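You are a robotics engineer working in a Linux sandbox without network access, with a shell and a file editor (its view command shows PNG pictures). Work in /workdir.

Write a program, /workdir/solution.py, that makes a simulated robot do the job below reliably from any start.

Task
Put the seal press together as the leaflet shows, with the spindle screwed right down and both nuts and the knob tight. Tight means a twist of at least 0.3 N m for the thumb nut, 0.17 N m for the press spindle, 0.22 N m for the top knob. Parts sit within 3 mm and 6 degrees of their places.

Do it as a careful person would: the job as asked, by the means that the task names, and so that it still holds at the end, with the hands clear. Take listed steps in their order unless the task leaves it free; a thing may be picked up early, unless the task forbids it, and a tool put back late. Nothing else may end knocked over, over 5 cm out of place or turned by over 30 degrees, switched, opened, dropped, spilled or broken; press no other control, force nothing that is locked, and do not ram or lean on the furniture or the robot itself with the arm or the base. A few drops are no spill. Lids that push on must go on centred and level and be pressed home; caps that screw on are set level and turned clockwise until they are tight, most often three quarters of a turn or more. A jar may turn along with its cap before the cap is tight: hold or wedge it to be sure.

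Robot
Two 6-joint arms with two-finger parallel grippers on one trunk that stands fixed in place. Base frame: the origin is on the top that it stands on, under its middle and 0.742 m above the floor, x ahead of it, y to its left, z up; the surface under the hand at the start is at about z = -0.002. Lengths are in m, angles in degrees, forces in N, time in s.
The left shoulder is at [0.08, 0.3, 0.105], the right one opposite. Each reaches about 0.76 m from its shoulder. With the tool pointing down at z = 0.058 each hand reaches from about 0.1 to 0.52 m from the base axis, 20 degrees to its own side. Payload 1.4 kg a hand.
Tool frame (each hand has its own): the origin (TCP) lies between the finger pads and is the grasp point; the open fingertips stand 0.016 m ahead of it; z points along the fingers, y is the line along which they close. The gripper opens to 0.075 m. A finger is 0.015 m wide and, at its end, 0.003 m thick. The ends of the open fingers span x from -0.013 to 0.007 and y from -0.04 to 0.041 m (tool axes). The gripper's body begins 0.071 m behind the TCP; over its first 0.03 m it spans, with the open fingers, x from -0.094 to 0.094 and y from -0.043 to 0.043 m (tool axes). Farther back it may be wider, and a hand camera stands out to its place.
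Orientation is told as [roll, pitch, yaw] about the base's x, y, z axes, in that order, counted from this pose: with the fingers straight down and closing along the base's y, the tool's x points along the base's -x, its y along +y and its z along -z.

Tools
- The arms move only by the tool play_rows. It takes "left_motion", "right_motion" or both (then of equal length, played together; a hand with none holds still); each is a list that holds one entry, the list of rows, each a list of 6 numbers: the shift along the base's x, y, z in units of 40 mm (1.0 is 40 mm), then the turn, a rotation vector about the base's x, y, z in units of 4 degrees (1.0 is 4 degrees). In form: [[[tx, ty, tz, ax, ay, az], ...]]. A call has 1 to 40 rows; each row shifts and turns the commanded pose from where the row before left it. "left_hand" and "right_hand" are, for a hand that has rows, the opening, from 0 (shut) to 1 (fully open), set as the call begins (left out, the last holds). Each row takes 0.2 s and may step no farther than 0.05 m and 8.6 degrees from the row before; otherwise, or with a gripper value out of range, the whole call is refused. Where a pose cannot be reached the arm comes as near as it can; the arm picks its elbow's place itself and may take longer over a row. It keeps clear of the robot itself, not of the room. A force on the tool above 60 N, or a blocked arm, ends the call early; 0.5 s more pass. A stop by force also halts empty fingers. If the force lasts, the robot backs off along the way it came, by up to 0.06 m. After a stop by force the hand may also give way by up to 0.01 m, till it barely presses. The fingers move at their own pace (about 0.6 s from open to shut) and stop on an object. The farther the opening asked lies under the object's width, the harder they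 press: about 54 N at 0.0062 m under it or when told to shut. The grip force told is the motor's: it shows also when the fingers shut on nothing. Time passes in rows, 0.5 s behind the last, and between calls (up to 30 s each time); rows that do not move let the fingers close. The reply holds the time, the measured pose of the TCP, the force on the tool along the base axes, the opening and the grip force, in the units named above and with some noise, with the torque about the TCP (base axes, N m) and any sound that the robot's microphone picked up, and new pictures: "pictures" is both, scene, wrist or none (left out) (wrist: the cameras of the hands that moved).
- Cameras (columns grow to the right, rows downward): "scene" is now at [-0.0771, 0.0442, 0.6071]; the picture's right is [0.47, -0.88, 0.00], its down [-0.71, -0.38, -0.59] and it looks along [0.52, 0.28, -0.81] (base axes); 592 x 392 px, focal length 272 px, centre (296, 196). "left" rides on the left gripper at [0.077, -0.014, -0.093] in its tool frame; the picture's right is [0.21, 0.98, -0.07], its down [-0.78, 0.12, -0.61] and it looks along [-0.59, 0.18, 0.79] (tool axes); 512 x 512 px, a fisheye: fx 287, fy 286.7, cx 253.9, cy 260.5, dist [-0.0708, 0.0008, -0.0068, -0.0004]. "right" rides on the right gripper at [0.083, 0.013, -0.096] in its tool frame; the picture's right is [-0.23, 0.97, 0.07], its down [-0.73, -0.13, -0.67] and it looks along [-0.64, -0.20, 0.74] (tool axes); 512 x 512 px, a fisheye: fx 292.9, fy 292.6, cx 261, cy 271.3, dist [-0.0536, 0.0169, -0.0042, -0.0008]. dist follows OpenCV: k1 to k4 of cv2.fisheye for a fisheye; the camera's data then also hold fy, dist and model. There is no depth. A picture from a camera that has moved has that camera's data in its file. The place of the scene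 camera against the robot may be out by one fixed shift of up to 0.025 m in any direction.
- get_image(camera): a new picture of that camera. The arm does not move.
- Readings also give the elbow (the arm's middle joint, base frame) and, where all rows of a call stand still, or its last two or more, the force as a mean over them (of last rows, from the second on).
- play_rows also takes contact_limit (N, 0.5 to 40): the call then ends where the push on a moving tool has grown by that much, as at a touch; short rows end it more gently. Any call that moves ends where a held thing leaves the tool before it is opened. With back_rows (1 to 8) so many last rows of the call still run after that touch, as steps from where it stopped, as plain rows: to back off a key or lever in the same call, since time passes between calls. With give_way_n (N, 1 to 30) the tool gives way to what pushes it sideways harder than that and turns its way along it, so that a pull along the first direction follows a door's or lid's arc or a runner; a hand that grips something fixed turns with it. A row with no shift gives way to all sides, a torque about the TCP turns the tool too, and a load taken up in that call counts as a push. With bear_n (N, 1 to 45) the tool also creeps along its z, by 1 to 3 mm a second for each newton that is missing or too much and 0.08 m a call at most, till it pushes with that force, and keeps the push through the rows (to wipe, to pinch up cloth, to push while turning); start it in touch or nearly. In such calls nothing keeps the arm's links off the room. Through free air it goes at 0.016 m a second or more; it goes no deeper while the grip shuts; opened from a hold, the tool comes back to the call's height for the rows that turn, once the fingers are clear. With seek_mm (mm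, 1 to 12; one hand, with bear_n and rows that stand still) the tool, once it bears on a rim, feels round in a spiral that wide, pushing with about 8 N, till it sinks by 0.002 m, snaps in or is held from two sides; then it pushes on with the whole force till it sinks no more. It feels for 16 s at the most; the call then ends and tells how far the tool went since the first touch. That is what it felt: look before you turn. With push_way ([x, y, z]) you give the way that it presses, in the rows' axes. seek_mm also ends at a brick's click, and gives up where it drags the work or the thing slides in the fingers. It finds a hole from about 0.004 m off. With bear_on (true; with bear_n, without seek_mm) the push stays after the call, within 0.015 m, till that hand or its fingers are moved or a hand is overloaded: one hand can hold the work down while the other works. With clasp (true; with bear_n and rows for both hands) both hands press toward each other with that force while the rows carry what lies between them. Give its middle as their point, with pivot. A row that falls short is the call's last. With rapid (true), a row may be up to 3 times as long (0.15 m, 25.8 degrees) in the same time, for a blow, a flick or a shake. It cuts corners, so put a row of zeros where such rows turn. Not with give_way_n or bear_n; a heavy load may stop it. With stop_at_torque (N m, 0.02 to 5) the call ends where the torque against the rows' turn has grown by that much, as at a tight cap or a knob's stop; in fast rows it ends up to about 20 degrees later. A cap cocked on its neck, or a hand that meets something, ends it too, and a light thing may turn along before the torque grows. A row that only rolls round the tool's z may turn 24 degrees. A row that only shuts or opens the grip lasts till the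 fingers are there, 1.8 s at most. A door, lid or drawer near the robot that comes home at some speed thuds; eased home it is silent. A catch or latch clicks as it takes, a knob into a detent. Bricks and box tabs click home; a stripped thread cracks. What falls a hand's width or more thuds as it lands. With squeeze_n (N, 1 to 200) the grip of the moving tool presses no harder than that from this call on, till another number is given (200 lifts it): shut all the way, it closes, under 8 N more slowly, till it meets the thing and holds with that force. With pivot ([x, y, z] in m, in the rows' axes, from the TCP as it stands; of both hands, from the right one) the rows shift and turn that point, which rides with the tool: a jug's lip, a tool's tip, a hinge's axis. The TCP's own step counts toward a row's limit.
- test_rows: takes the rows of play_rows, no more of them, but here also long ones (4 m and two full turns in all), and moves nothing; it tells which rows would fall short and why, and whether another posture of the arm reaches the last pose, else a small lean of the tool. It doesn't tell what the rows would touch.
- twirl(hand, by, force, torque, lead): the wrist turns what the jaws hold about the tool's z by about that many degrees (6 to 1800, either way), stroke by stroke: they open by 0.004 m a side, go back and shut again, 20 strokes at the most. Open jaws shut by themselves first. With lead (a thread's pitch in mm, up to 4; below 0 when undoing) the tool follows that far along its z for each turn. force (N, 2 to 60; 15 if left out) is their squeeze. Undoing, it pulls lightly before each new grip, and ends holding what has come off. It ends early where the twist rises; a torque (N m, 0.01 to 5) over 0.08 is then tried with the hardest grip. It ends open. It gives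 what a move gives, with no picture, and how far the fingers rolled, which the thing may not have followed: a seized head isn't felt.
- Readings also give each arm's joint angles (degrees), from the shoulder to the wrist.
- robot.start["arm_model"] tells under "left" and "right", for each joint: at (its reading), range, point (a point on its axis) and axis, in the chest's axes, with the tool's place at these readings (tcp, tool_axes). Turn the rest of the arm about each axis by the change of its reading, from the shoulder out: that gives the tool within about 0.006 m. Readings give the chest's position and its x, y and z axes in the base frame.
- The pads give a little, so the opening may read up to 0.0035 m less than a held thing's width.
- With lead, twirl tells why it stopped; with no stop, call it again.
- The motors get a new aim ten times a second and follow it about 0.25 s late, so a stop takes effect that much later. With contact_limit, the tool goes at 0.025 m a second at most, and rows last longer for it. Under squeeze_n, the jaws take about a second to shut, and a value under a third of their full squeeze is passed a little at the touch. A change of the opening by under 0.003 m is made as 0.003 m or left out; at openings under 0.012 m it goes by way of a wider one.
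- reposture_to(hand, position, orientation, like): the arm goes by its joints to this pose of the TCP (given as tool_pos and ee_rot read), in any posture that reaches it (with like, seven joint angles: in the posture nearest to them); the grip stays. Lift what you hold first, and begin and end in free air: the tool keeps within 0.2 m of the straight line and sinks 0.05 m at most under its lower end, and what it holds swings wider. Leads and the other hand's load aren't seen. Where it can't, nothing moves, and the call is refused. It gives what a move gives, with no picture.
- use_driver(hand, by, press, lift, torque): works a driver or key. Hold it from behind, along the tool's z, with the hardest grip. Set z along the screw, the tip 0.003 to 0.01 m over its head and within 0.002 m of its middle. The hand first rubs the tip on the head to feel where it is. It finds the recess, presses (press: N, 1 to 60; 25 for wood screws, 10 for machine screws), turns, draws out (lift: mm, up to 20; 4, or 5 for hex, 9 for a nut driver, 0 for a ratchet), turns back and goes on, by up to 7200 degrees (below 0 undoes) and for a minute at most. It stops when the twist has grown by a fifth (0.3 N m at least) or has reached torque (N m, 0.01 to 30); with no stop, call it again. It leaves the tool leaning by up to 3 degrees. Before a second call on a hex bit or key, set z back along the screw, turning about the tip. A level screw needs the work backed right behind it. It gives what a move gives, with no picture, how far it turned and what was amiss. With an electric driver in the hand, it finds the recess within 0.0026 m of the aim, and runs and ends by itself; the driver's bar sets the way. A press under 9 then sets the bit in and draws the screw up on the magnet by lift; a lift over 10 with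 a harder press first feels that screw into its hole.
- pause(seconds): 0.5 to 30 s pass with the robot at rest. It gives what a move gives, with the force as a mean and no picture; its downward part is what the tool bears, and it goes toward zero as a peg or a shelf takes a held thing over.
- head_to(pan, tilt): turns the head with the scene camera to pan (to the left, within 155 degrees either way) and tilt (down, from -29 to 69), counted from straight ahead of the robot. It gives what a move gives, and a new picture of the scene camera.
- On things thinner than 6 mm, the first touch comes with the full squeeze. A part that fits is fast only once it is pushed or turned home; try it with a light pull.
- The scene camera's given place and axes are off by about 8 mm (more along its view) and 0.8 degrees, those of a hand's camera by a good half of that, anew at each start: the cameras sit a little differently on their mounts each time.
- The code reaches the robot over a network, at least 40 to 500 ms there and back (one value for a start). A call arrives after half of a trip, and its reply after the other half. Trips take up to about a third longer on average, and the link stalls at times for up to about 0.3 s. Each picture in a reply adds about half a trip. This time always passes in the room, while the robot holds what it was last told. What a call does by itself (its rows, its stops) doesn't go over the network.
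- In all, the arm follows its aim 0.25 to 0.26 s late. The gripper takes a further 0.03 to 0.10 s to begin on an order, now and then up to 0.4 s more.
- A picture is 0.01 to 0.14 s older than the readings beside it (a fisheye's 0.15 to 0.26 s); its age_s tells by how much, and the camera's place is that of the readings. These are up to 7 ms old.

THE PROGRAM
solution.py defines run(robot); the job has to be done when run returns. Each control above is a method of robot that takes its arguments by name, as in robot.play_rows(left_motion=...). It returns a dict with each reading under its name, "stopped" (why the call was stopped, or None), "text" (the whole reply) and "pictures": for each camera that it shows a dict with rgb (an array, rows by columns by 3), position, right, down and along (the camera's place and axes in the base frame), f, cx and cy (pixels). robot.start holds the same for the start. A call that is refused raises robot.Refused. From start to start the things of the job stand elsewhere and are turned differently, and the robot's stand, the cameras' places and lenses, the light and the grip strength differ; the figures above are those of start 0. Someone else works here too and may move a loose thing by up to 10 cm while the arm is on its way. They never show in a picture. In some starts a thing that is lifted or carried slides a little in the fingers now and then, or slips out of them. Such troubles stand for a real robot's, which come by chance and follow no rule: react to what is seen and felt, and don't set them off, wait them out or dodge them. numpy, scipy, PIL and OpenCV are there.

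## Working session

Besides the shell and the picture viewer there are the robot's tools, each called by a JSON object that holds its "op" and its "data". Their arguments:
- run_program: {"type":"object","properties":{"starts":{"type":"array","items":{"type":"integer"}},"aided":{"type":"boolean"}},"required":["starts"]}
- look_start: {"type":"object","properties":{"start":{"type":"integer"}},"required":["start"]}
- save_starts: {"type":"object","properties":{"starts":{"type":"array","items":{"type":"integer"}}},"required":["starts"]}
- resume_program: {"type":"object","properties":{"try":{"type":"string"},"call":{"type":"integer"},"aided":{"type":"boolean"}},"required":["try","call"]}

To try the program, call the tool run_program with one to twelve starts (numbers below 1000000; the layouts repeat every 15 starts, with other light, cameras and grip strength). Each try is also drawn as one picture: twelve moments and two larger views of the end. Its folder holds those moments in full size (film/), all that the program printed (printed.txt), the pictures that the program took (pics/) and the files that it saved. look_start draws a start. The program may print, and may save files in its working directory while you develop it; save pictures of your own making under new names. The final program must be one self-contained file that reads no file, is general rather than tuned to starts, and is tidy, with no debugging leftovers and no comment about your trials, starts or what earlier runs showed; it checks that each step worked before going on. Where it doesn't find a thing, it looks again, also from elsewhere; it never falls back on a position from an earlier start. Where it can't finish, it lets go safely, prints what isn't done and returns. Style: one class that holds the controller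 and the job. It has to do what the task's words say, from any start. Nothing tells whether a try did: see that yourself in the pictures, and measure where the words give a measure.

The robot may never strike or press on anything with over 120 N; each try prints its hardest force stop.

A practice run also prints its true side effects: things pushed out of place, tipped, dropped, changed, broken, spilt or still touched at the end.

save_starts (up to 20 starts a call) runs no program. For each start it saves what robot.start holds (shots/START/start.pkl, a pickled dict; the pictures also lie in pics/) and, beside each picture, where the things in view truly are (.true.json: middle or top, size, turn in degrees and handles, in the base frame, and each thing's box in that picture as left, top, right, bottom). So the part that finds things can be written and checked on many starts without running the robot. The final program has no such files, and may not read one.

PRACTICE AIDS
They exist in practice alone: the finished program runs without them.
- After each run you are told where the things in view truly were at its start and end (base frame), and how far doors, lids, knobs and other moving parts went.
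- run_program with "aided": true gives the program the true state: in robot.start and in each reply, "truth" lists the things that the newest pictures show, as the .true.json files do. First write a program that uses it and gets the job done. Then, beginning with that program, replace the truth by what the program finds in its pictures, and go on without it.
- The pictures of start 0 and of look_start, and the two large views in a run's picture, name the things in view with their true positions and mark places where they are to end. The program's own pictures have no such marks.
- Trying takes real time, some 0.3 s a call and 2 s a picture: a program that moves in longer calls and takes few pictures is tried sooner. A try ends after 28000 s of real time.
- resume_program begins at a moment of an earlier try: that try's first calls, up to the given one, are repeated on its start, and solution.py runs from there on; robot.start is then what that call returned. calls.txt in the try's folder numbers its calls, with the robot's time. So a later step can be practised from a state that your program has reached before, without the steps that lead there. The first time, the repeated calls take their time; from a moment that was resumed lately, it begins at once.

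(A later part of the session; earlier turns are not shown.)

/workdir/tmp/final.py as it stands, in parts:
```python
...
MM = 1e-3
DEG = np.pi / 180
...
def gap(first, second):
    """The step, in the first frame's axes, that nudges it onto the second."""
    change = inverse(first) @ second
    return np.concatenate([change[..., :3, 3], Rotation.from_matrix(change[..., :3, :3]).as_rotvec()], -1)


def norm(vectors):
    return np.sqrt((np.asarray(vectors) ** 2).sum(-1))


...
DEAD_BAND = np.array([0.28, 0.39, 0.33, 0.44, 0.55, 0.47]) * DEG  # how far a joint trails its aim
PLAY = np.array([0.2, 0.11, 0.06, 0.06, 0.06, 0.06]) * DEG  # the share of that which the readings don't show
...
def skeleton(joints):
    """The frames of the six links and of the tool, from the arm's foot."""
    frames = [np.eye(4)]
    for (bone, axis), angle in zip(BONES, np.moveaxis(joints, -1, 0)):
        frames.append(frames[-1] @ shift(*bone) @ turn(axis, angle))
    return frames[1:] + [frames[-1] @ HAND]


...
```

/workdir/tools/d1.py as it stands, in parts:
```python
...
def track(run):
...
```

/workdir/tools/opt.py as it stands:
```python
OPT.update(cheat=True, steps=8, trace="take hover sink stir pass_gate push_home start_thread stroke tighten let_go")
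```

```bash
cd /workdir/tools && cat > d4.py <<'EOF'
from d1 import *
from scipy.optimize import minimize
for run in ['012_start8','012_start5','012_start6','012_start10','006_start6']:
    O=track(run)[:{'012_start5':204,'012_start6':217}.get(run,999)]
    Q=np.array([o.q for o in O]);T=skeleton(Q)[-1]
    ok=np.array([i>0 and np.abs(o.q-O[i-1].q).max()<8*DEG and o.F[2]<4.5 and O[i-1].F[2]<4.5 and len(o.cs)!=10 and len(O[i-1].cs)!=10 and abs(o.w-O[i-1].w)<.001 for i,o in enumerate(O)])
    kind=np.array([0 if norm(o.cs[-1]-o.cs[0])<1e-6 else 1 if len(o.cs)==2 else 2 for o in O])
    def res(B):
        x=O[0].c;P=[]
        for o in O:
            for c in o.cs[1:]:x=np.clip(x,c-B,c+B)
            P.append(x)
        P=skeleton(np.array(P))[-1]
        return np.diff(np.c_[(T-P)[:,:3,3]/MM,gap(P,T)[:,3:]/DEG*3],axis=0,prepend=0)
    r=minimize(lambda b:np.log(1+(res(np.abs(b)*DEG)[ok]/.5)**2).sum(),[.06,.25,.2,.5,.5,.5],method='Powell',options=dict(xtol=.01,ftol=1e-3))
    R=res(np.abs(r.x)*DEG);R0=res(DEAD_BAND-PLAY)
    print(run,np.abs(r.x).round(2),*[f'\n   k{k} n{(ok&(kind==k)).sum()} mad {1.48*np.median(np.abs(R[ok&(kind==k)]),0)} mean {R[ok&(kind==k)].mean(0)[:3]} now {1.48*np.median(np.abs(R0[ok&(kind==k)]),0)[:3]}' for k in range(3)])
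EOF
python d4.py | sed 's/  */ /g; s/\[ /[/g; s/\b0\././g'
```

```text
012_start8 [.08 .23 .09 .52 .5 .42] 
 k0 n62 mad [.44 .44 .3 .43 .44 .43] mean [.13 -.01 -.15] now [.44 .44 .3 ] 
 k1 n77 mad [.55 .42 .68 .22 .4 .39] mean [.19 .04 .09] now [.62 .41 .72] 
 k2 n93 mad [.76 .88 .85 .38 .61 .46] mean [.04 -.09 -.22] now [1.16 1.08 1.14]
012_start5 [.02 .22 .15 .55 .42 .48] 
 k0 n50 mad [.74 .44 .15 .43 .46 .35] mean [.18 .11 .02] now [.74 .44 .15] 
 k1 n46 mad [.35 .32 .58 .06 .05 .02] mean [-.04 -.02 .04] now [.35 .32 .67] 
 k2 n56 mad [.45 .65 .77 .33 .53 .45] mean [-.21 -.19 .06] now [.57 .69 .92]
012_start6 [.06 .27 .2 .56 .46 .64] 
 k0 n49 mad [.44 .44 .3 .44 .44 .44] mean [.05 . -.13] now [.44 .44 .3 ] 
 k1 n55 mad [.4 .35 .33 .04 .37 .01] mean [. .04 .05] now [.38 .34 .35] 
 k2 n60 mad [.67 .9 .7 .46 .5 .45] mean [-.03 .12 -.16] now [.7 1.23 .7 ]
012_start10 [.05 .19 .18 .54 1.03 .83] 
 k0 n25 mad [.44 .44 .15 .43 .28 .44] mean [.17 -.13 .05] now [.44 .44 .15] 
 k1 n25 mad [.31 .3 .44 .19 .43 .09] mean [-.09 .04 .05] now [.3 .33 .65] 
 k2 n27 mad [.53 .65 .72 .5 .48 .46] mean [-.04 .05 .21] now [.87 1.04 1.15]
006_start6 [.08 .32 .09 .55 .3 .8 ] 
 k0 n65 mad [.3 .59 .3 .44 .44 .44] mean [-.02 -.11 -.25] now [.3 .59 .3 ] 
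 k1 n0 mad [nan nan nan nan nan nan] mean [nan nan nan] now [nan nan nan] 
 k2 n59 mad [.92 .78 .95 .54 .62 .45] mean [.06 .15 .08] now [1. .99 1.03]
numpy/_core/fromnumeric.py:3860: RuntimeWarning: Mean of empty slice.
  return _methods._mean(a, axis=axis, dtype=dtype,
numpy/_core/_methods.py:136: RuntimeWarning: invalid value encountered in divide
  ret = um.true_divide(
/workdir/tools/d4.py:17: RuntimeWarning: Mean of empty slice.
  print(run,np.abs(r.x).round(2),*[f'\n   k{k} n{(ok&(kind==k)).sum()} mad {1.48*np.median(np.abs(R[ok&(kind==k)]),0)} mean {R[ok&(kind==k)].mean(0)[:3]} now {1.48*np.median(np.abs(R0[ok&(kind==k)]),0)[:3]}' for k in range(3)])
```

```bash
cd /workdir && wc -l src/*.py tools/dev.py tools/opt.py && cat src/10_geometry.py src/20_shapes.py
```

```text
  125 src/10_geometry.py
   81 src/20_shapes.py
  108 src/30_fit.py
  103 src/40_arm.py
   25 src/45_parts.py
  309 src/50_core.py
  331 src/70_job.py
  188 tools/dev.py
    1 tools/opt.py
 1271 total
"""Puts the seal press together: counter die, sleeves, die plate, bridge, nuts, spindle, fly arm, knob.

Every thing is a few convex solids whose outline is fitted to the pictures. All fits feed one
least-squares estimate of the arms' errors, the cameras' mounts, the size of the kit and the places of
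the things. The arms are soft, so touch is read from how far the hand stays behind its aim.
"""
from itertools import product
from types import SimpleNamespace as Record

import cv2
import numpy as np
from scipy.spatial import ConvexHull
from scipy.spatial.transform import Rotation

MM = 1e-3
DEG = np.pi / 180
HANDS = ("left", "right")
X, Y, Z = np.eye(3)


# ---------------------------------------------------------------- poses and cameras

def pose(rotation=np.eye(3), position=(0, 0, 0)):
    """Homogeneous transforms; like the other helpers here it also takes stacks."""
    rotation, position = np.asarray(rotation, float), np.asarray(position, float)
    result = np.zeros(np.broadcast_shapes(rotation.shape[:-2], position.shape[:-1]) + (4, 4))
    result[..., :3, :3], result[..., :3, 3], result[..., 3, 3] = rotation, position, 1
    return result


def shift(x=0, y=0, z=0):
    return pose(position=np.stack(np.broadcast_arrays(x, y, z), -1))


def turn(axis, angle=1.0):
    vectors = np.asarray(angle, float)[..., None] * axis
    return pose(Rotation.from_rotvec(vectors.reshape(-1, 3)).as_matrix().reshape(vectors.shape + (3,)))


def inverse(frame):
    back = np.swapaxes(frame[..., :3, :3], -1, -2)
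    return pose(back, -(back @ frame[..., :3, 3:])[..., 0])


def carry(frame, points):
    """Points given in a frame, in the axes in which that frame is given."""
    origin = frame[:3, 3] if frame.ndim == 2 else frame[..., None, :3, 3]
    return np.asarray(points, float) @ np.swapaxes(frame[..., :3, :3], -1, -2) + origin


def nudge(frame, step):
    return frame @ pose(position=step[..., :3]) @ turn(step[..., 3:])


def gap(first, second):
    """The step, in the first frame's axes, that nudges it onto the second."""
    change = inverse(first) @ second
    return np.concatenate([change[..., :3, 3], Rotation.from_matrix(change[..., :3, :3]).as_rotvec()], -1)


def norm(vectors):
    return np.sqrt((np.asarray(vectors) ** 2).sum(-1))


def unit(vectors):
    return vectors / (norm(vectors)[..., None] + 1e-15)


def heading(vector):
    return np.arctan2(vector[..., 1], vector[..., 0])


def wrap(angle, period=2 * np.pi):
    return (angle + period / 2) % period - period / 2


def rescaled(frame, factor):
    return pose(frame[..., :3, :3], frame[..., :3, 3] * factor)


DOWN = turn(Y, np.pi)


def lens_gain(picture, angle):
    return np.polyval([*picture["dist"][::-1], 1], np.minimum(angle ** 2, 1.7))


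def project(picture, points):
    """Pixels of points that are given in the camera's axes."""
    if picture.get("model") == "fisheye":
        radius = norm(points[..., :2]) + 1e-12
        angle = np.arctan2(radius, points[..., 2])
        gain = angle * lens_gain(picture, angle) / radius
    else:
        gain = 1 / np.maximum(points[..., 2], 0.02)
    focus = np.array([picture["f"], picture.get("fy", picture["f"])])
    return points[..., :2] * gain[..., None] * focus + [picture["cx"] - 0.5, picture["cy"] - 0.5]


def sight_lines(picture, pixels):
    """The ways, in the camera's axes, in which pixels look."""
    focus = np.array([picture["f"], picture.get("fy", picture["f"])])
    flat = (np.asarray(pixels, float) - [picture["cx"] - 0.5, picture["cy"] - 0.5]) / focus
    angle = np.arctan(norm(flat))
    if picture.get("model") == "fisheye":
        for _ in range(8):
            angle = norm(flat) / lens_gain(picture, angle)
    return np.concatenate([unit(flat) * np.sin(angle)[..., None], np.cos(angle)[..., None]], -1)


def told_camera(picture):
    axes = np.array([picture["right"], picture["down"], picture["along"]]).T
    return pose(Rotation.from_matrix(axes).as_matrix(), picture["position"])


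def told_tool(reply, hand):
    spin = Rotation.from_euler("xyz", reply[hand + "_ee_rot"], degrees=True)
    return pose(spin.as_matrix(), reply[hand + "_tool_pos"]) @ DOWN


def sample(image, pixels):
    pixels = np.asarray(pixels, np.float32)
    return cv2.remap(image, pixels[..., 0], pixels[..., 1], cv2.INTER_LINEAR, borderMode=cv2.BORDER_REPLICATE)


# ---------------------------------------------------------------- shapes (in mm, for a kit of size 1)

def solid(paint, corners, spacing=2.2):
    """A convex solid with its faces' planes and with points strung along its edges."""
    corners = np.asarray(corners, float) * MM
    hull = ConvexHull(corners, qhull_options="Qt C-1e-9")
    planes, face = np.unique(hull.equations.round(7), axis=0, return_inverse=True)
    face = face.ravel()
    marks = []
    for (index, triangle), side in product(enumerate(hull.simplices), range(3)):
        faces = face[index], face[hull.neighbors[index, side]]
        if faces[0] < faces[1]:
            start, end = corners[np.delete(triangle, side)]
            count = int(norm(end - start) / (spacing * MM)) + 1
            run = (end - start) / count
            marks += [[*(start + run * (step + 0.5)), *run, *faces] for step in range(count)]
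    marks = np.array(marks)
    middle = corners.mean(0)
    return Record(paint=paint, corners=corners, middle=middle, radius=norm(corners - middle).max(), planes=planes,
                  points=marks[:, :3], runs=marks[:, 3:6], faces=marks[:, 6:].astype(int))


def lathe(paint, profile, x=0, y=0, sides=24):
    angles = np.arange(sides) * 2 * np.pi / sides
    gain = 3 / (2 + np.cos(np.pi / sides))
    return solid(paint, [[x + gain * r * np.cos(a), y + gain * r * np.sin(a), z] for r, z in profile for a in angles])


def disc(paint, radius, z, x=0, y=0, sides=24):
    return lathe(paint, [(radius, z - 0.05), (radius, z + 0.05)], x, y, sides)


def box(paint, length, width, low, high, x=0, y=0, spacing=2.2):
    return solid(paint, list(product((x - length / 2, x + length / 2), (y - width / 2, y + width / 2), (low, high))),
                 spacing)


def moved(shape, frame, size=1.0):
    grown = frame @ np.diag([size, size, size, 1])
    result = []
    for part in shape:
        normals = part.planes[:, :3] @ frame[:3, :3].T
        result.append(Record(paint=part.paint, corners=carry(grown, part.corners), middle=carry(grown, part.middle),
                             planes=np.c_[normals, size * part.planes[:, 3] - normals @ frame[:3, 3]],
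                             radius=size * part.radius, points=carry(grown, part.points),
                             runs=part.runs @ grown[:3, :3].T, faces=part.faces))
    return result


def finger(side):
    cuts = [[(x, side * y, z) for x in (6.5, back) for y in (inner, outer)] for z, back, inner, outer in
            ((13.6, -5.5, -0.17, 2.87), (-12.3, -28.2, 0.54, 7.5), (-55.3, -68.6, 4, 25.4), (-66, -68.6, 4, 25.4))]
    return [solid("finger", cuts[0] + cuts[1]), solid("finger", cuts[1] + cuts[2] + cuts[3])]


POSTS = (-62, 62)
BALL = [(15 * np.sin(a), 12 - 14.9 * np.cos(a)) for a in (np.arange(8) + 0.5) * np.pi / 8]
FINGERS = {side: finger(side) for side in (-1, 1)}
SHAPES = {
    "base": [box("green", 219.8, 89.6, 0.7, 14.7), disc("steel", 27.9, 21.9, sides=36), disc("green", 20.7, 22, sides=36),
             *(disc("steel", 5.4, 19.2, x, y, 12) for x in (-98.1, 98.1) for y in (-32.1, 32.1)),
             *(lathe("steel", [(6.9, 22), (6.9, 83.7), (5.9, 84.7)], x, sides=16) for x in POSTS),
             *(lathe("steel", [(3.9, 84.7), (3.9, 108.1), (3.1, 108.9)], x, sides=16) for x in POSTS)],
    "die": [lathe("copper", [(19.5, 0), (20, 1), (20, 17.2), (19.2, 18)], sides=32)],
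    "sleeve": [lathe("red", [(12.5, 0), (12.5, 34)]), disc("hole", 7.5, 34)],
    "plate": [box("steel", 156, 41.2, 14.3, 28.3), lathe("black", [(10.9, 28.3), (10.9, 34)]),
              lathe("brass", [(19.8, 0), (19.8, 14.3)]), *(disc("hole", 7.8, 28.3, x) for x in POSTS)],
    "bridge": [box("green", 156, 35.7, 0, 18.1), lathe("brass", [(14.9, 18.1), (14.9, 22.3)]), disc("hole", 8.6, 22.3),
               *(disc("hole", 4.8, 18.1, x, sides=12) for x in POSTS)],
    "nut": [lathe("brass", [(13.5, 5.3), (14.2, 6), (14.2, 15.3), (13.5, 16)], sides=32), lathe("brass", [(8, 0), (8, 5.3)])],
    "spindle": [lathe("steel", [(15.1, 29.8), (15.8, 30.5), (15.8, 49.2), (15.1, 49.9)], sides=32),
                lathe("steel", [(7.3, 0), (7.3, 29.8)], sides=16), box("square", 11.6, 11.6, 49.9, 58.4),
                lathe("square", [(3.8, 58.4), (3.8, 66.2), (3.2, 66.8)], sides=16)],
    "fly arm": [box("black", 146, 15.8, 0, 9.8), box("black", 25.9, 25.9, 0, 9.9),
                *(lathe("brass", BALL, x, sides=18) for x in (-82, 82))],
    "knob": [lathe("black", [(11, 9), (14.4, 12), (14.4, 23), (13.4, 24.6), (6, 28)]), lathe("black", [(9.9, 0), (9.9, 9)])],
    "block": [box("wood", 60, 60, 0, 35.4)],
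}
ROUND = ("die", "sleeve", "nut", "knob", "spindle")
```

```bash
cd /workdir && cat src/30_fit.py src/40_arm.py src/45_parts.py
```

```text
# ---------------------------------------------------------------- fitting outlines

def cast(shape, eye, ways):
    """How far each ray goes, and which solid it meets first (-1 for none)."""
    depth, which = np.full(len(ways), np.inf), np.full(len(ways), -1)
    for index, part in enumerate(shape):
        towards = part.middle - eye
        near = np.flatnonzero(towards @ towards - (ways @ towards) ** 2 < part.radius ** 2)
        if len(near):
            slope = ways[near] @ part.planes[:, :3].T + 1e-12
            reach = -(part.planes[:, :3] @ eye + part.planes[:, 3]) / slope
            enter = np.where(slope < 0, reach, 0).max(1)
            hit = (enter < np.where(slope > 0, reach, np.inf).min(1)) & (enter < depth[near])
            depth[near[hit]], which[near[hit]] = enter[hit], index
    return depth, which


def outline(shape, eye, around=()):
    """Visible points where the paint changes, with the outline's run and outward way there."""
    rims = []
    for index, part in enumerate(shape):
        front = (part.planes[:, :3] @ eye + part.planes[:, 3] > 0)[part.faces]
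        rim = front[:, 0] != front[:, 1]
        rims.append((part.points[rim], part.runs[rim], np.full(rim.sum(), index)))
    points, runs, owner = map(np.concatenate, zip(*rims))
    outward = unit(np.cross(runs, points - eye))
    outward *= np.sign(((points - np.array([part.middle for part in shape])[owner]) * outward).sum(1))[:, None]
    sights = np.vstack([points + 0.4 * MM * outward, points - 0.2 * MM * outward]) - eye
    depth, which = (values.reshape(2, -1) for values in cast([*shape, *around], eye, unit(sights)))
    paints = np.array([part.paint for part in [*shape, *around]] + [""])
    seen = (depth[0] > norm(points - eye) - 1.2 * MM) & (paints[which[0]] != paints[owner]) & (which[1] == owner)
    return points[seen], runs[seen], outward[seen], owner[seen]


def unshaded(colours, ground):
    """Stresses what a shadow on that ground can't explain."""
    ground = unit(ground)
    return 2.2 * colours - 1.4 * ground * (colours * ground).sum(-1, keepdims=True)


def find_edges(picture, marks, frame, reach, free):
    """For each point of an outline, the likeliest edge in the picture within reach (pixels)."""
    points, runs, outward, owner = marks
    if len(points) < 6:
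        return None
    pixels, ahead, beside = project(picture, carry(frame, [points, points + runs / 10, points + 0.1 * MM * outward]))
    along = unit(ahead - pixels)
    across = along[:, ::-1] * [1, -1]
    gain = ((beside - pixels) * across).sum(1) / (0.1 * MM)
    length = np.minimum(10 * norm(ahead - pixels), 4)
    keep = (sample(free, pixels[None])[0] > 0) & (length > 0.15)
    if keep.sum() < 6:
        return None
    shown = length[keep].sum() / length.sum()
    points, outward, owner, pixels, along, across, gain, length = (
        values[keep] for values in (points, outward, owner, pixels, along, across, gain, length))
    steps = np.arange(-np.ceil(reach) - 1.5, np.ceil(reach) + 1.6, 0.5)
    line = pixels[:, None] + steps[:, None] * across[:, None]
    profile = sum(sample(picture["light"], line + side * along[:, None]) for side in (-1, 0, 1)) / 3
    behind = np.where(gain[:, None] > 0, profile[:, -4:].mean(1), profile[:, :4].mean(1))[:, None]
    slope = norm(unshaded(profile[:, 2:] - profile[:, :-2], behind))
    tone = unshaded(160 * np.sqrt(profile + 0.01), np.sqrt(behind + 0.01))
    peak = (slope[:, 1:-1] >= slope[:, :-2]) & (slope[:, 1:-1] > slope[:, 2:]) & (sample(free, line)[:, 2:-2] > 0)
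    strength = norm(tone[:, 3:-1] - tone[:, 1:-3]) * peak
    steps = steps[2:-2]
    rows, best = np.arange(len(pixels)), (strength ** 0.7 * np.exp(-(steps / reach) ** 2)).argmax(1)
    before, top, after = (slope[rows, best + step] for step in range(3))
    offset = steps[best] + np.clip(0.25 * (before - after) / np.minimum(before - 2 * top + after, -1e-9), -0.25, 0.25)
    return Record(pixels=pixels, owner=owner, length=length, shown=shown, offset=offset,
                  weight=length * np.clip((strength[rows, best] - 3) / 9, 0, 1),
                  slopes=np.c_[outward, np.cross(points, outward)] * gain[:, None])


def fit_outline(picture, marks, start, prior, doubt, reaches, free):
    """Moves an outline onto the picture's edges. Poses are in the camera's axes; doubt is the prior's covariance."""
    belief = np.linalg.inv(doubt)
    frame, edges = start, None
    for reach in reaches:
        edges = find_edges(picture, marks, frame, reach, free)
        if edges is None:
            return None
        pull = belief @ gap(prior, frame)
        edges.miss = edges.offset
        for width in np.linspace(reach / 2, max(reach / 6, 0.45), 5):
            weight = edges.weight / 3 / (1 + (edges.miss / width) ** 2 / 2) ** 2 / max(width, 1.0) ** 2
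            edges.knowledge = edges.slopes.T @ (edges.slopes * weight[:, None])
            step = np.linalg.solve(edges.knowledge + belief, edges.slopes.T @ (weight * edges.offset) - pull)
            edges.miss = edges.offset - edges.slopes @ step
        frame = nudge(frame, step)
    edges.frame = frame
    edges.support = edges.weight * np.exp(-edges.miss ** 2 / 2)
    edges.score = edges.support.sum() / edges.length.sum()
    return edges


def blot(mask, picture, shape, frame, rim=3, value=0):
    """Paints a shape, given in the camera's axes, into a mask."""
    for part in shape:
        points = carry(frame, np.vstack([part.corners, part.points[::3]]))
        points = points[points[:, 2] > 0.005]
        if len(points) > 2:
            hull = cv2.convexHull(project(picture, points).round().astype(np.int32))
            cv2.fillConvexPoly(mask, hull, value)
            if rim:
                cv2.polylines(mask, [hull], True, value, 2 * rim)
    return mask


# ---------------------------------------------------------------- the arms

BONES = (((0, 0, 0), Z), ((0.02, 0, 0), Y), ((0, 0, 0.264), Y), ((-0.06, 0, 0.245), Y), ((0, 0, 0.074), -X), ((0, 0, 0), Z))
HAND = shift(0.044, 0, 0.1663)
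LIMITS = np.array([[-145, -85, 30, -86, -85, -115], [145, 115, 160, 86, 85, 115]]) * DEG
HOME = np.array([0, 24.8, 73, 82.2, 0, 0]) * DEG
MASSES = ((1, 1.2, (0, 0, 0.13)), (2, 0.85, (-0.03, 0, 0.12)), (3, 0.8, (0, 0, 0.066)), (5, 0.5, (0, 0, 0.076)))
DEAD_BAND = np.array([0.28, 0.39, 0.33, 0.44, 0.55, 0.47]) * DEG  # how far a joint trails its aim
PLAY = np.array([0.2, 0.11, 0.06, 0.06, 0.06, 0.06]) * DEG  # the share of that which the readings don't show
FULL_OPENING = 0.075
PALM = [box("finger", 100, 92, -100, -65, -44)]
LIMBS = {1: [box("robot", 76, 90, -35, 300, spacing=20)], 2: [box("robot", 76, 80, -35, 280, -60, spacing=20)],
         3: [box("robot", 130, 76, -30, 110, -25, spacing=20)],
         6: [box("robot", 200, 130, -160, -45, 3, spacing=20), box("robot", 66, 110, -45, 16, -26, spacing=20)]}
TABLE = [box("table", 3000, 3000, -200, 0, spacing=500)]


def beads(start, end, count, radius):
    return np.c_[np.linspace(start, end, count), np.full(count, radius)] * MM


ARM_BEADS = {1: beads((0, 0, 130), (0, 0, 264), 3, 42), 2: beads((-60, 0, 0), (-60, 0, 245), 6, 38),
             3: beads((-55, 0, 70), (0, 0, 70), 2, 42), 5: beads((0, 0, 25), (0, 0, 60), 2, 36)}
HAND_BEADS = np.vstack([*(beads((-82, y, -79), (-8, y, -79), 4, 14) for y in (-32, -11, 11, 32)),
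                        beads((15, 0, -100), (60, 0, -100), 3, 12)])
FINGER_BEADS = np.vstack([beads((5, 1.5, 13), (5, 2, -12), 6, 1.5), beads((-4, 1.5, 13), (-26, 2, -12), 7, 1.5),
                          beads((4, 3, 2), (4, 5, -12), 3, 2.5), beads((-12, 3, 2), (-25, 5, -12), 3, 2.5),
                          *(beads((x, y, -20), (far, out, -56), 5, 4) for x, far in ((2, 2), (-14, -31), (-30, -64))
                            for y, out in ((5, 8), (7, 21)))])


def skeleton(joints):
    """The frames of the six links and of the tool, from the arm's foot."""
    frames = [np.eye(4)]
    for (bone, axis), angle in zip(BONES, np.moveaxis(joints, -1, 0)):
        frames.append(frames[-1] @ shift(*bone) @ turn(axis, angle))
    return frames[1:] + [frames[-1] @ HAND]


def fold(radius, height):
    """Shoulder and elbow angles that put the end of the forearm there."""
    upper, fore = 0.264, np.hypot(0.06, 0.245)
    bend = np.arccos(np.clip((radius ** 2 + height ** 2 - upper ** 2 - fore ** 2) / (2 * upper * fore), -1, 1))
    shoulder = np.arctan2(radius, height) - np.arctan2(fore * np.sin(bend), upper + fore * np.cos(bend))
    return shoulder, bend + np.arctan2(0.06, 0.245)


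def solve_joints(tool):
    wrist = (tool @ inverse(HAND))[..., :3, 3]
    swing = heading(wrist)
    axes = turn(Z, -swing) @ tool
    pitch = np.arctan2(axes[..., 0, 2], axes[..., 2, 2]) % (2 * np.pi)
    lean, roll = np.arcsin(np.clip(axes[..., 1, 2], -1, 1)), np.arctan2(axes[..., 1, 0], axes[..., 1, 1])
    shoulder, elbow = fold(norm(wrist[..., :2]) - 0.02 - 0.074 * np.sin(pitch), wrist[..., 2] - 0.074 * np.cos(pitch))
    return np.stack([swing, shoulder, elbow, pitch - shoulder - elbow, lean, roll], -1)


def joint_room(joints):
    return np.minimum(joints - LIMITS[0], LIMITS[1] - joints).min(-1)


def weight_torques(joints):
    frames, torques = skeleton(joints), np.zeros(np.shape(joints))
    for link, mass, centre in MASSES:
        centre = (frames[link] @ shift(*centre))[..., :3, 3]
        for joint in range(1, min(link, 4) + 1):
            lever, axis = centre - frames[joint][..., :3, 3], frames[joint][..., :3, :3] @ BONES[joint][1]
            torques[..., joint] += 9.81 * mass * (lever[..., 0] * axis[..., 1] - lever[..., 1] * axis[..., 0])
    return torques


def hoist(joints, height, radius):
    """The posture with the end of the forearm at least that high and at most that far out."""
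    radius_now, _, height_now = skeleton(joints * [0, 1, 1, 1, 1, 1])[3][:3, 3]
    shoulder, elbow = fold(min(radius_now, radius) - 0.02, max(height_now, height))
    return np.array([joints[0], shoulder, elbow, min(joints[1:4].sum() - shoulder - elbow, 80 * DEG), *joints[4:]])


def spread_rows(corners, stride=1.0):
    """Postures, one for each row, along straight lines of the joints; they begin and end gently."""
    fine = np.vstack([np.linspace(start, end, 12) for start, end in zip(corners, corners[1:])])
    tools = skeleton(fine)[-1]
    steps = gap(tools[:-1], tools[1:])
    effort = np.r_[0, np.cumsum(np.maximum(norm(steps[:, :3]) / 0.046, norm(steps[:, 3:]) / (7.5 * DEG)))]
    count = int(effort[-1] / stride + min(2.4, 1 + 2 * effort[-1]))
    speed = np.minimum(np.minimum(np.arange(count), np.arange(count)[::-1]) * 0.4 + 0.45, 1)
    marks = np.cumsum(speed) / speed.sum() * effort[-1]
    return np.stack([np.interp(marks, effort, column) for column in fine.T], -1)


def room_between(points, radii, solids, enough=0.04):
    """For each set of beads, its distance from the nearest solid."""
    room = np.full(points.shape[:-1], enough)
    radii = np.broadcast_to(radii, room.shape)
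    low, high = points.min((0, 1)) - enough - radii.max(), points.max((0, 1)) + enough + radii.max()
    for part in solids:
        if (part.corners.max(0) > low).all() and (part.corners.min(0) < high).all():
            near = ((points - part.middle) ** 2) @ np.ones(3) < (part.radius + radii + enough) ** 2
            outside = (points[near] @ part.planes[:, :3].T + part.planes[:, 3]).max(1)
            room[near] = np.minimum(room[near], outside - radii[near])
    return room.min(1)


# ---------------------------------------------------------------- the parts (in mm, for a kit of size 1)

def part(grip, width, seat, gates, squeeze=200, pitch=0, twist=0):
    """grip: height at which it is held. seat and gates: height of its foot when it is home, and where it may catch on
    the way there. twist: what it is tightened to (N m), well over what is asked, as the reading includes friction."""
    return Record(grip=grip, width=width, seat=seat, gates=gates, squeeze=squeeze, pitch=pitch, twist=twist)


PARTS = {
    "die": part(15, 40, 16, (22,)),
    "sleeve": part(25, 25, 22, (109, 84), squeeze=20),
    "plate": part(20, 42, 42, (95, 70)),
    "bridge": part(10, 36, 84, (109,)),
    "nut": part(11, 27.2, 102, (109,), pitch=1.25, twist=0.7),
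    "spindle": part(41, 31, 76, (106,), pitch=4, twist=0.55),
    "fly arm": part(8.5, 26, 126, (143, 135)),
    "knob": part(17.5, 29, 136, (143,), pitch=1.25, twist=0.55),
}
STEPS = (("die", 0), ("sleeve", -62), ("sleeve", 62), ("plate", 0), ("bridge", 0), ("nut", -62), ("nut", 62),
         ("spindle", 0), ("fly arm", 0), ("knob", 0))
MIDDLES = {"base": 0, "block": 17.5 * MM, **{kind: PARTS[kind].grip * MM for kind in PARTS}}
HOSTS = {"spindle": "bridge", "fly arm": "spindle", "knob": "spindle"}
SEARCH = [(0, 0)] * 2 + [(0.75 * MM * n ** 0.5 * np.cos(2.4 * n), 0.75 * MM * n ** 0.5 * np.sin(2.4 * n)) for n in range(1, 15)]
```

```bash
cd /workdir && cat src/50_core.py
```

```text
# ---------------------------------------------------------------- the controller and the job

class SealPress:
    """Trouble that a step can't get over is raised as RuntimeError."""

    def __init__(self, robot):
        self.robot, self.reply = robot, robot.start
        self.mean, self.doubt = np.zeros(0), np.zeros((0, 0))
        self.size_slot, self.table_slot = self.unknown([0.05], 1), self.unknown([0.006], -0.003)
        self.head = Record(shift=self.unknown([0.014] * 3), mount=self.unknown([0.008, 0.008, 0.012] + [0.8 * DEG] * 3))
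        self.arms = [self.new_arm(hand) for hand in HANDS]
        self.things, self.done, self.base, self.worker = [], [], None, None
        self.furniture = [lathe("robot", [(58, -20), (58, 25)], sides=12), lathe("robot", [(36, 0), (36, 700)], sides=12)]
        for arm in self.arms:
            x, y = arm.foot[:2] / MM
            self.furniture += [box("robot", 76, 204, -20, 22, x, y, 20), lathe("robot", [(48, 0), (48, 70)], x, y, 12),
                               lathe("robot", [(62, 70), (62, 145)], x, y, 12)]

    # ------------------------------------------------------------ the estimate (an iterated Kalman filter)

    def unknown(self, spread, value=0):
        slot = slice(len(self.mean), len(self.mean) + len(spread))
        self.mean, self.doubt = np.pad(self.mean, (0, len(spread))), np.pad(self.doubt, (0, len(spread)))
        self.forget(slot, spread)
        self.mean[slot] = value
        return slot

    def forget(self, slot, spread, kept=0.0):
        self.mean[slot] *= kept
        self.doubt[slot] *= kept
        self.doubt[:, slot] *= kept
        self.doubt[slot, slot] += (1 - kept ** 2) * np.diag(np.square(spread))

    def linearise(self, function):
        values = function(self.mean + np.eye(len(self.mean) + 1, len(self.mean), -1) * 1e-6)
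        return values[0], (values[1:] - values[0]).T / 1e-6

    def learn(self, miss, noise, gate=np.inf):
        """Takes in that miss(state) is zero within the noise, unless that is too unlikely."""
        before = self.mean
        for _ in range(3):
            value, slopes = self.linearise(miss)
            value = value + slopes @ (before - self.mean)
            expected = slopes @ self.doubt @ slopes.T + noise
            gain = np.linalg.solve(expected, slopes @ self.doubt).T
            self.mean = before - gain @ value
        self.surprise = value @ np.linalg.solve(expected, value)
        if self.surprise > gate:
            self.mean = before
            return False
        rest = np.eye(len(before)) - gain @ slopes
        self.doubt = rest @ self.doubt @ rest.T + gain @ noise @ gain.T
        return True

    @property
    def size(self):
        return self.mean[self.size_slot][0]

    @property
    def mm(self):
        """One millimetre of the shapes, at the size of this kit."""
        return self.size * MM

    def new_arm(self, hand):
        told = told_tool(self.reply, hand)
        foot = np.array(self.reply["chest position"]) + [*self.reply["arm_model"][hand]["point"][0][:2], 0]
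        joints = solve_joints(shift(*-foot) @ told)
        arm = Record(hand=hand, foot=foot, joints=joints, aim=joints, side=np.zeros(6), held=None, width=FULL_OPENING,
                     lens=inverse(told) @ told_camera(self.reply["pictures"][hand]), trained=False,
                     offset=self.unknown(np.array([0.7, 1, 1, 5, 1.5, 1.5]) * DEG), shift=self.unknown([0.03] * 3),
                     give=self.unknown(np.array([0, 0.08, 0.15, 0.5, 1, 0]) * DEG, np.array([0, 0.07, 0.2, 0.7, 1.5, 0]) * DEG),
                     play=self.unknown([0.07 * DEG] * 6), drift=self.unknown([0.12 * DEG] * 6),
                     mount=self.unknown([0.004] * 3 + [0.45 * DEG] * 3))
        home = skeleton(HOME)[-1][:3, 3] + foot
        self.learn(lambda state: self.tool(arm, HOME, state)[..., :3, 3] - home, np.eye(3) * 0.005 ** 2)
        return arm

    def joint_errors(self, arm, joints, state):
        return (state[..., arm.offset] + state[..., arm.drift] + state[..., arm.give] * weight_torques(joints)
                - state[..., arm.play] * arm.side)

    def links(self, arm, joints, state):
        foot = pose(position=arm.foot + state[..., arm.shift])
        return [foot @ frame for frame in skeleton(joints + self.joint_errors(arm, joints, state))]

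    def tool(self, arm, joints=None, state=None):
        """Where the tool truly is when the joints read so."""
        return self.links(arm, arm.joints if joints is None else joints, self.mean if state is None else state)[-1]

    def posture(self, arm, tool):
        """What the joints have to read for the tool truly to be there."""
        joints = solve_joints(shift(*-arm.foot - self.mean[arm.shift]) @ tool)
        return joints - self.joint_errors(arm, joints - self.mean[arm.offset], self.mean)

    def camera(self, picture, state=None):
        state, arm = self.mean if state is None else state, picture["arm"]
        if arm is None:
            return pose(position=state[..., self.head.shift]) @ nudge(told_camera(picture), state[..., self.head.mount])
        return nudge(self.tool(arm, picture["joints"], state) @ arm.lens, state[..., arm.mount])

    def support(self, thing, state):
        """The frame that a thing moves with: a hand's, the base's or the table's."""
        for arm in self.arms:
            if arm.held is thing:
                return self.tool(arm, state=state)
        return self.place(self.base, state) if thing.fitted else shift(z=state[..., self.table_slot][..., 0])

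    def place(self, thing, state=None):
        state = self.mean if state is None else state
        return self.support(thing, state) @ nudge(thing.rest, state[..., thing.slot])

    def expect(self, thing, place, spread):
        """From now on the thing is thought to be there, give or take spread (mm and degrees, in its support's axes)."""
        thing.rest = inverse(self.support(thing, self.mean)) @ place
        self.forget(thing.slot, np.zeros(6))
        back, pivot = thing.rest[:3, :3].T, Z * MIDDLES[thing.kind]
        steps = np.block([[back, np.cross(pivot, back.T).T], [0 * back, back]]) * spread * ([MM] * 3 + [DEG] * 3)
        self.doubt[thing.slot, thing.slot] = steps @ steps.T

    def new_thing(self, kind, place, spread):
        thing = Record(kind=kind, slot=self.unknown(np.zeros(6)), fitted=False)
        self.expect(thing, place, spread)
        self.things.append(thing)
        return thing

    def middle(self, thing):
        return carry(self.place(thing), Z * MIDDLES[thing.kind] * self.size)

    def solids(self, things):
        return [part for thing in things for part in moved(SHAPES[thing.kind], self.place(thing), self.size)]

    # ------------------------------------------------------------ looking

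    def fingers(self, arm):
        return [part for side, shape in FINGERS.items() for part in moved(shape, shift(y=side * arm.width / 2))]

    def develop(self, shot, arm=None):
        """A picture with its linear light and the mask of what the lens and the hand leave free."""
        light = cv2.GaussianBlur((shot["rgb"].astype(np.float32) / 160) ** 2.2, (0, 0), 0.7)
        picture = dict(shot, arm=arm, light=light, joints=arm and arm.joints)
        picture["lit"] = np.pad(np.ones(np.subtract(light.shape[:2], 6), np.uint8), 3)
        if arm:
            rim = turn(Z, np.arange(90) * 4 * DEG) @ turn(Y, 63 * DEG)
            picture["lit"] &= cv2.fillConvexPoly(0 * picture["lit"], project(picture, rim[:, :3, 2]).astype(np.int32), 1)
        picture["free"] = picture["lit"].copy()
        if arm:
            blot(picture["free"], picture, self.fingers(arm) + PALM, inverse(self.camera(picture)) @ self.tool(arm))
        return picture

    def look(self, arm):
        self.follow(arm, [arm.aim], pictures="wrist")
        return self.develop(self.reply["pictures"][arm.hand], arm)

    def sight_fingers(self, picture):
        """Learns how the camera sits on the hand."""
        arm = picture["arm"]

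        def view(state):
            return inverse(nudge(arm.lens, state[..., arm.mount]))
        fit = self.match(picture, self.fingers(arm), view, picture["lit"])
        if fit and fit.score > 0.55:
            self.learn(lambda state: gap(fit.frame, view(state)), self.fit_noise(fit, 0.004) * 3, 40)

    def match(self, picture, shape, view, free, around=()):
        """The best fit of a shape near where view(state) expects it in the camera's axes."""
        prior = view(self.mean)
        slopes = self.linearise(lambda state: gap(prior, view(state)))[1]
        doubt = slopes @ self.doubt @ slopes.T + np.diag(np.square([0.3 * MM] * 3 + [0.15 * DEG] * 3))
        marks = outline(shape, inverse(prior)[:3, 3], around)
        edges = find_edges(picture, marks, prior, 2, free)
        if edges is None:
            return None
        blur = np.sqrt(np.percentile(((edges.slopes @ doubt) * edges.slopes).sum(1), 80))
        steps = np.random.default_rng(0).multivariate_normal(np.zeros(6), 2 * doubt, int(np.clip(blur ** 2, 4, 60)))
        steps[0] = 0
        reaches = (8, 5, 3) if blur > 4 else (4, 3)
        fits = [fit_outline(picture, marks, nudge(prior, step), prior, 4 * doubt, reaches, free) for step in steps]
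        best = max(filter(None, fits), key=lambda fit: fit.support.sum() * fit.score, default=None)
        if best is None:
            return None
        marks = outline(shape, inverse(best.frame)[:3, 3], around)
        return fit_outline(picture, marks, best.frame, prior, 9 * doubt, (3, 2, 2), free)

    @staticmethod
    def fit_noise(fit, size_error):
        sight = inverse(fit.frame)[:3, 3] * size_error
        noise = 2 * np.linalg.inv(fit.knowledge + np.eye(6)) + np.diag(np.square([0.1 * MM] * 3 + [0.05 * DEG] * 3))
        noise[:3, :3] += np.outer(sight, sight)
        return noise

    def sight(self, thing, picture):
        """Looks for a thing where it is expected and learns from it. Tells whether it is there."""
        def view(state):
            return rescaled(inverse(self.camera(picture, state)) @ self.place(thing, state), 1 / state[..., self.size_slot])
        others = self.solids(other for other in self.things if other is not thing)
        around = moved(others, rescaled(inverse(self.place(thing)), 1 / self.size), 1 / self.size)
        fit = self.match(picture, SHAPES[thing.kind], view, picture["free"], around)
        if fit is None or fit.score < 0.5 or fit.length.sum() < 40:
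            return False
        noise = self.fit_noise(fit, 0.008 if thing.kind in ROUND else 0.002)
        return self.learn(lambda state: gap(fit.frame, view(state)), noise, 40)

    # ------------------------------------------------------------ moving

    def call(self, name, **arguments):
        self.reply = getattr(self.robot, name)(**arguments)
        for arm in self.arms:
            joints = solve_joints(shift(*-arm.foot) @ told_tool(self.reply, arm.hand)) - PLAY * arm.side
            if norm(joints - arm.joints) > 0.1 * DEG:
                self.forget(arm.drift, [0.12 * DEG] * 6, 0.85 * np.exp(-norm(joints - arm.joints)))
            arm.joints, arm.width = joints, self.reply[arm.hand + "_grip_width"]

    def follow(self, arm, path, opening=None, **options):
        """Plays one row for each posture. A joint that turns back is sent across its dead band at once."""
        aims = [arm.aim + DEAD_BAND * arm.side]
        for joints in path:
            arm.side = np.clip(arm.side + (joints - arm.aim) / (0.04 * DEG), -1, 1)
            arm.aim = joints
            aims.append(joints + DEAD_BAND * arm.side)
        tools = skeleton(np.array(aims))[-1]
        turns = Rotation.from_matrix((tools[1:] @ inverse(tools[:-1]))[:, :3, :3]).as_rotvec()
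        rows = []
        for row in np.c_[np.diff(tools[:, :3, 3], axis=0) / 0.04, turns / (4 * DEG)]:
            count = int(max(norm(row[:3]) / 1.24, norm(row[3:]) / 2.14) / (3 if options.get("rapid") else 1)) + 1
            rows += [(row / count).tolist()] * count
        if opening is not None:
            options[arm.hand + "_hand"] = float(np.clip(opening / FULL_OPENING, 0, 1))
        for first in range(0, len(rows), 40):
            self.call("play_rows", **{arm.hand + "_motion": [rows[first:first + 40]]}, **options)
            if self.reply["stopped"]:
                arm.aim = arm.joints
                return False
        return True

    def line(self, arm, goal, stride=0.3):
        """Postures along the straight way from the present aim to a pose of the tool."""
        start = self.tool(arm, arm.aim)
        corners = self.posture(arm, nudge(start, np.linspace(0, 1, 7)[1:, None] * gap(start, goal)))
        return spread_rows([arm.aim, *np.clip(corners, *LIMITS)], stride)

    def slide(self, arm, goal, stride=0.3, **options):
        return self.follow(arm, self.line(arm, goal, stride), **options)

    def rise(self, arm, height, stride=0.3):
        self.slide(arm, shift(z=height) @ self.tool(arm), stride)
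        arm.aim = arm.joints

    def grip(self, arm, opening, squeeze=200):
        self.follow(arm, [arm.aim], opening, squeeze_n=squeeze)

    def body(self, arm, path, width):
        """Beads that cover the arm at each posture, and their radii."""
        frames = self.links(arm, np.asarray(path), self.mean)
        finger_beads = FINGER_BEADS + [0, width / 2, 0, 0]
        lens = nudge(arm.lens, self.mean[arm.mount]) @ shift(z=-0.008)
        groups = {**ARM_BEADS, 6: np.vstack([HAND_BEADS, finger_beads, finger_beads * [1, -1, 1, 1], [*lens[:3, 3], 0.019]])}
        return (np.concatenate([carry(frames[link], group[:, :3]) for link, group in groups.items()], 1),
                np.concatenate([group[:, 3] for group in groups.values()]))

    def obstacles(self, arm, *spared):
        other, = (other for other in self.arms if other is not arm)
        frames = self.links(other, other.joints, self.mean)
        limbs = [part for link, shape in LIMBS.items() for part in moved(shape, frames[link])]
        things = (thing for thing in self.things if not any(thing is free for free in (arm.held, *spared)))
        return self.furniture + limbs + self.solids(things) + moved(TABLE, shift(z=self.mean[self.table_slot][0]))

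    def clearance(self, arm, path, obstacles, width=None):
        points, radii = self.body(arm, path, arm.width if width is None else width)
        if arm.held:
            load = np.vstack([part.points[::9] for part in self.solids([arm.held])])
            load = carry(self.tool(arm, np.asarray(path)) @ inverse(self.tool(arm)), load)
            points, radii = np.concatenate([points, load], 1), np.pad(radii, (0, load.shape[1]))
        return room_between(points, radii, obstacles)

    def travel(self, arm, goal, opening=None):
        """Goes to a posture by the shortest of some ways that keeps well clear of everything."""
        start, obstacles, width = arm.aim, self.obstacles(arm), max(arm.width, opening or 0)
        routes = [[start, goal]]
        for height, radius in product((0.24, 0.3, 0.36, 0.42), (0.5, 0.36, 0.27, 0.18)):
            first, second = hoist(start, height, radius), hoist(goal, height, radius)
            routes += [[start, *stops, goal] for stops in ([first], [second], [first, second])
                       if joint_room(np.array(stops)).min() > -DEG]
        best, best_spare = None, -np.inf
        for route in sorted(routes, key=lambda route: norm(np.diff(route, axis=0)[:, :4]).sum()):
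            path = np.vstack([start, spread_rows(route, 0.35)])
            room = self.clearance(arm, path, obstacles, width)
            along = np.arange(len(path)) * 0.002
            wanted = np.minimum(0.025, np.minimum(0.7 * room[0] + along, 0.7 * room[-1] + along[::-1]))
            spare = (room - wanted)[1:].min()
            if spare > best_spare:
                best, best_spare = route, spare
            if spare >= 0:
                break
        if best_spare < -0.02:
            raise RuntimeError("no clear way for the arm")
        arrived = self.follow(arm, spread_rows(best), opening)
        arm.aim = arm.joints
        if not arrived or np.abs(arm.joints - goal).max() > 6 * DEG:
            raise RuntimeError(f"the {arm.hand} arm did not arrive ({self.reply['stopped']})")

    def settle(self, arm, goal, way=-Z):
        """Goes to a pose nearby so that every joint ends ready to move on along way, without slack."""
        joints, onward = self.posture(arm, np.array([goal, shift(*0.01 * way) @ goal]))
        side = np.where(np.abs(onward - joints) > 0.1 * DEG, np.sign(onward - joints), np.where(arm.side < 0, -1, 1))
        back = joints - side * 1.5 * DEAD_BAND
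        self.follow(arm, np.clip([*spread_rows([arm.aim, back], 0.4), back, (back + joints) / 2, joints], *LIMITS))
        arm.aim = arm.joints
```

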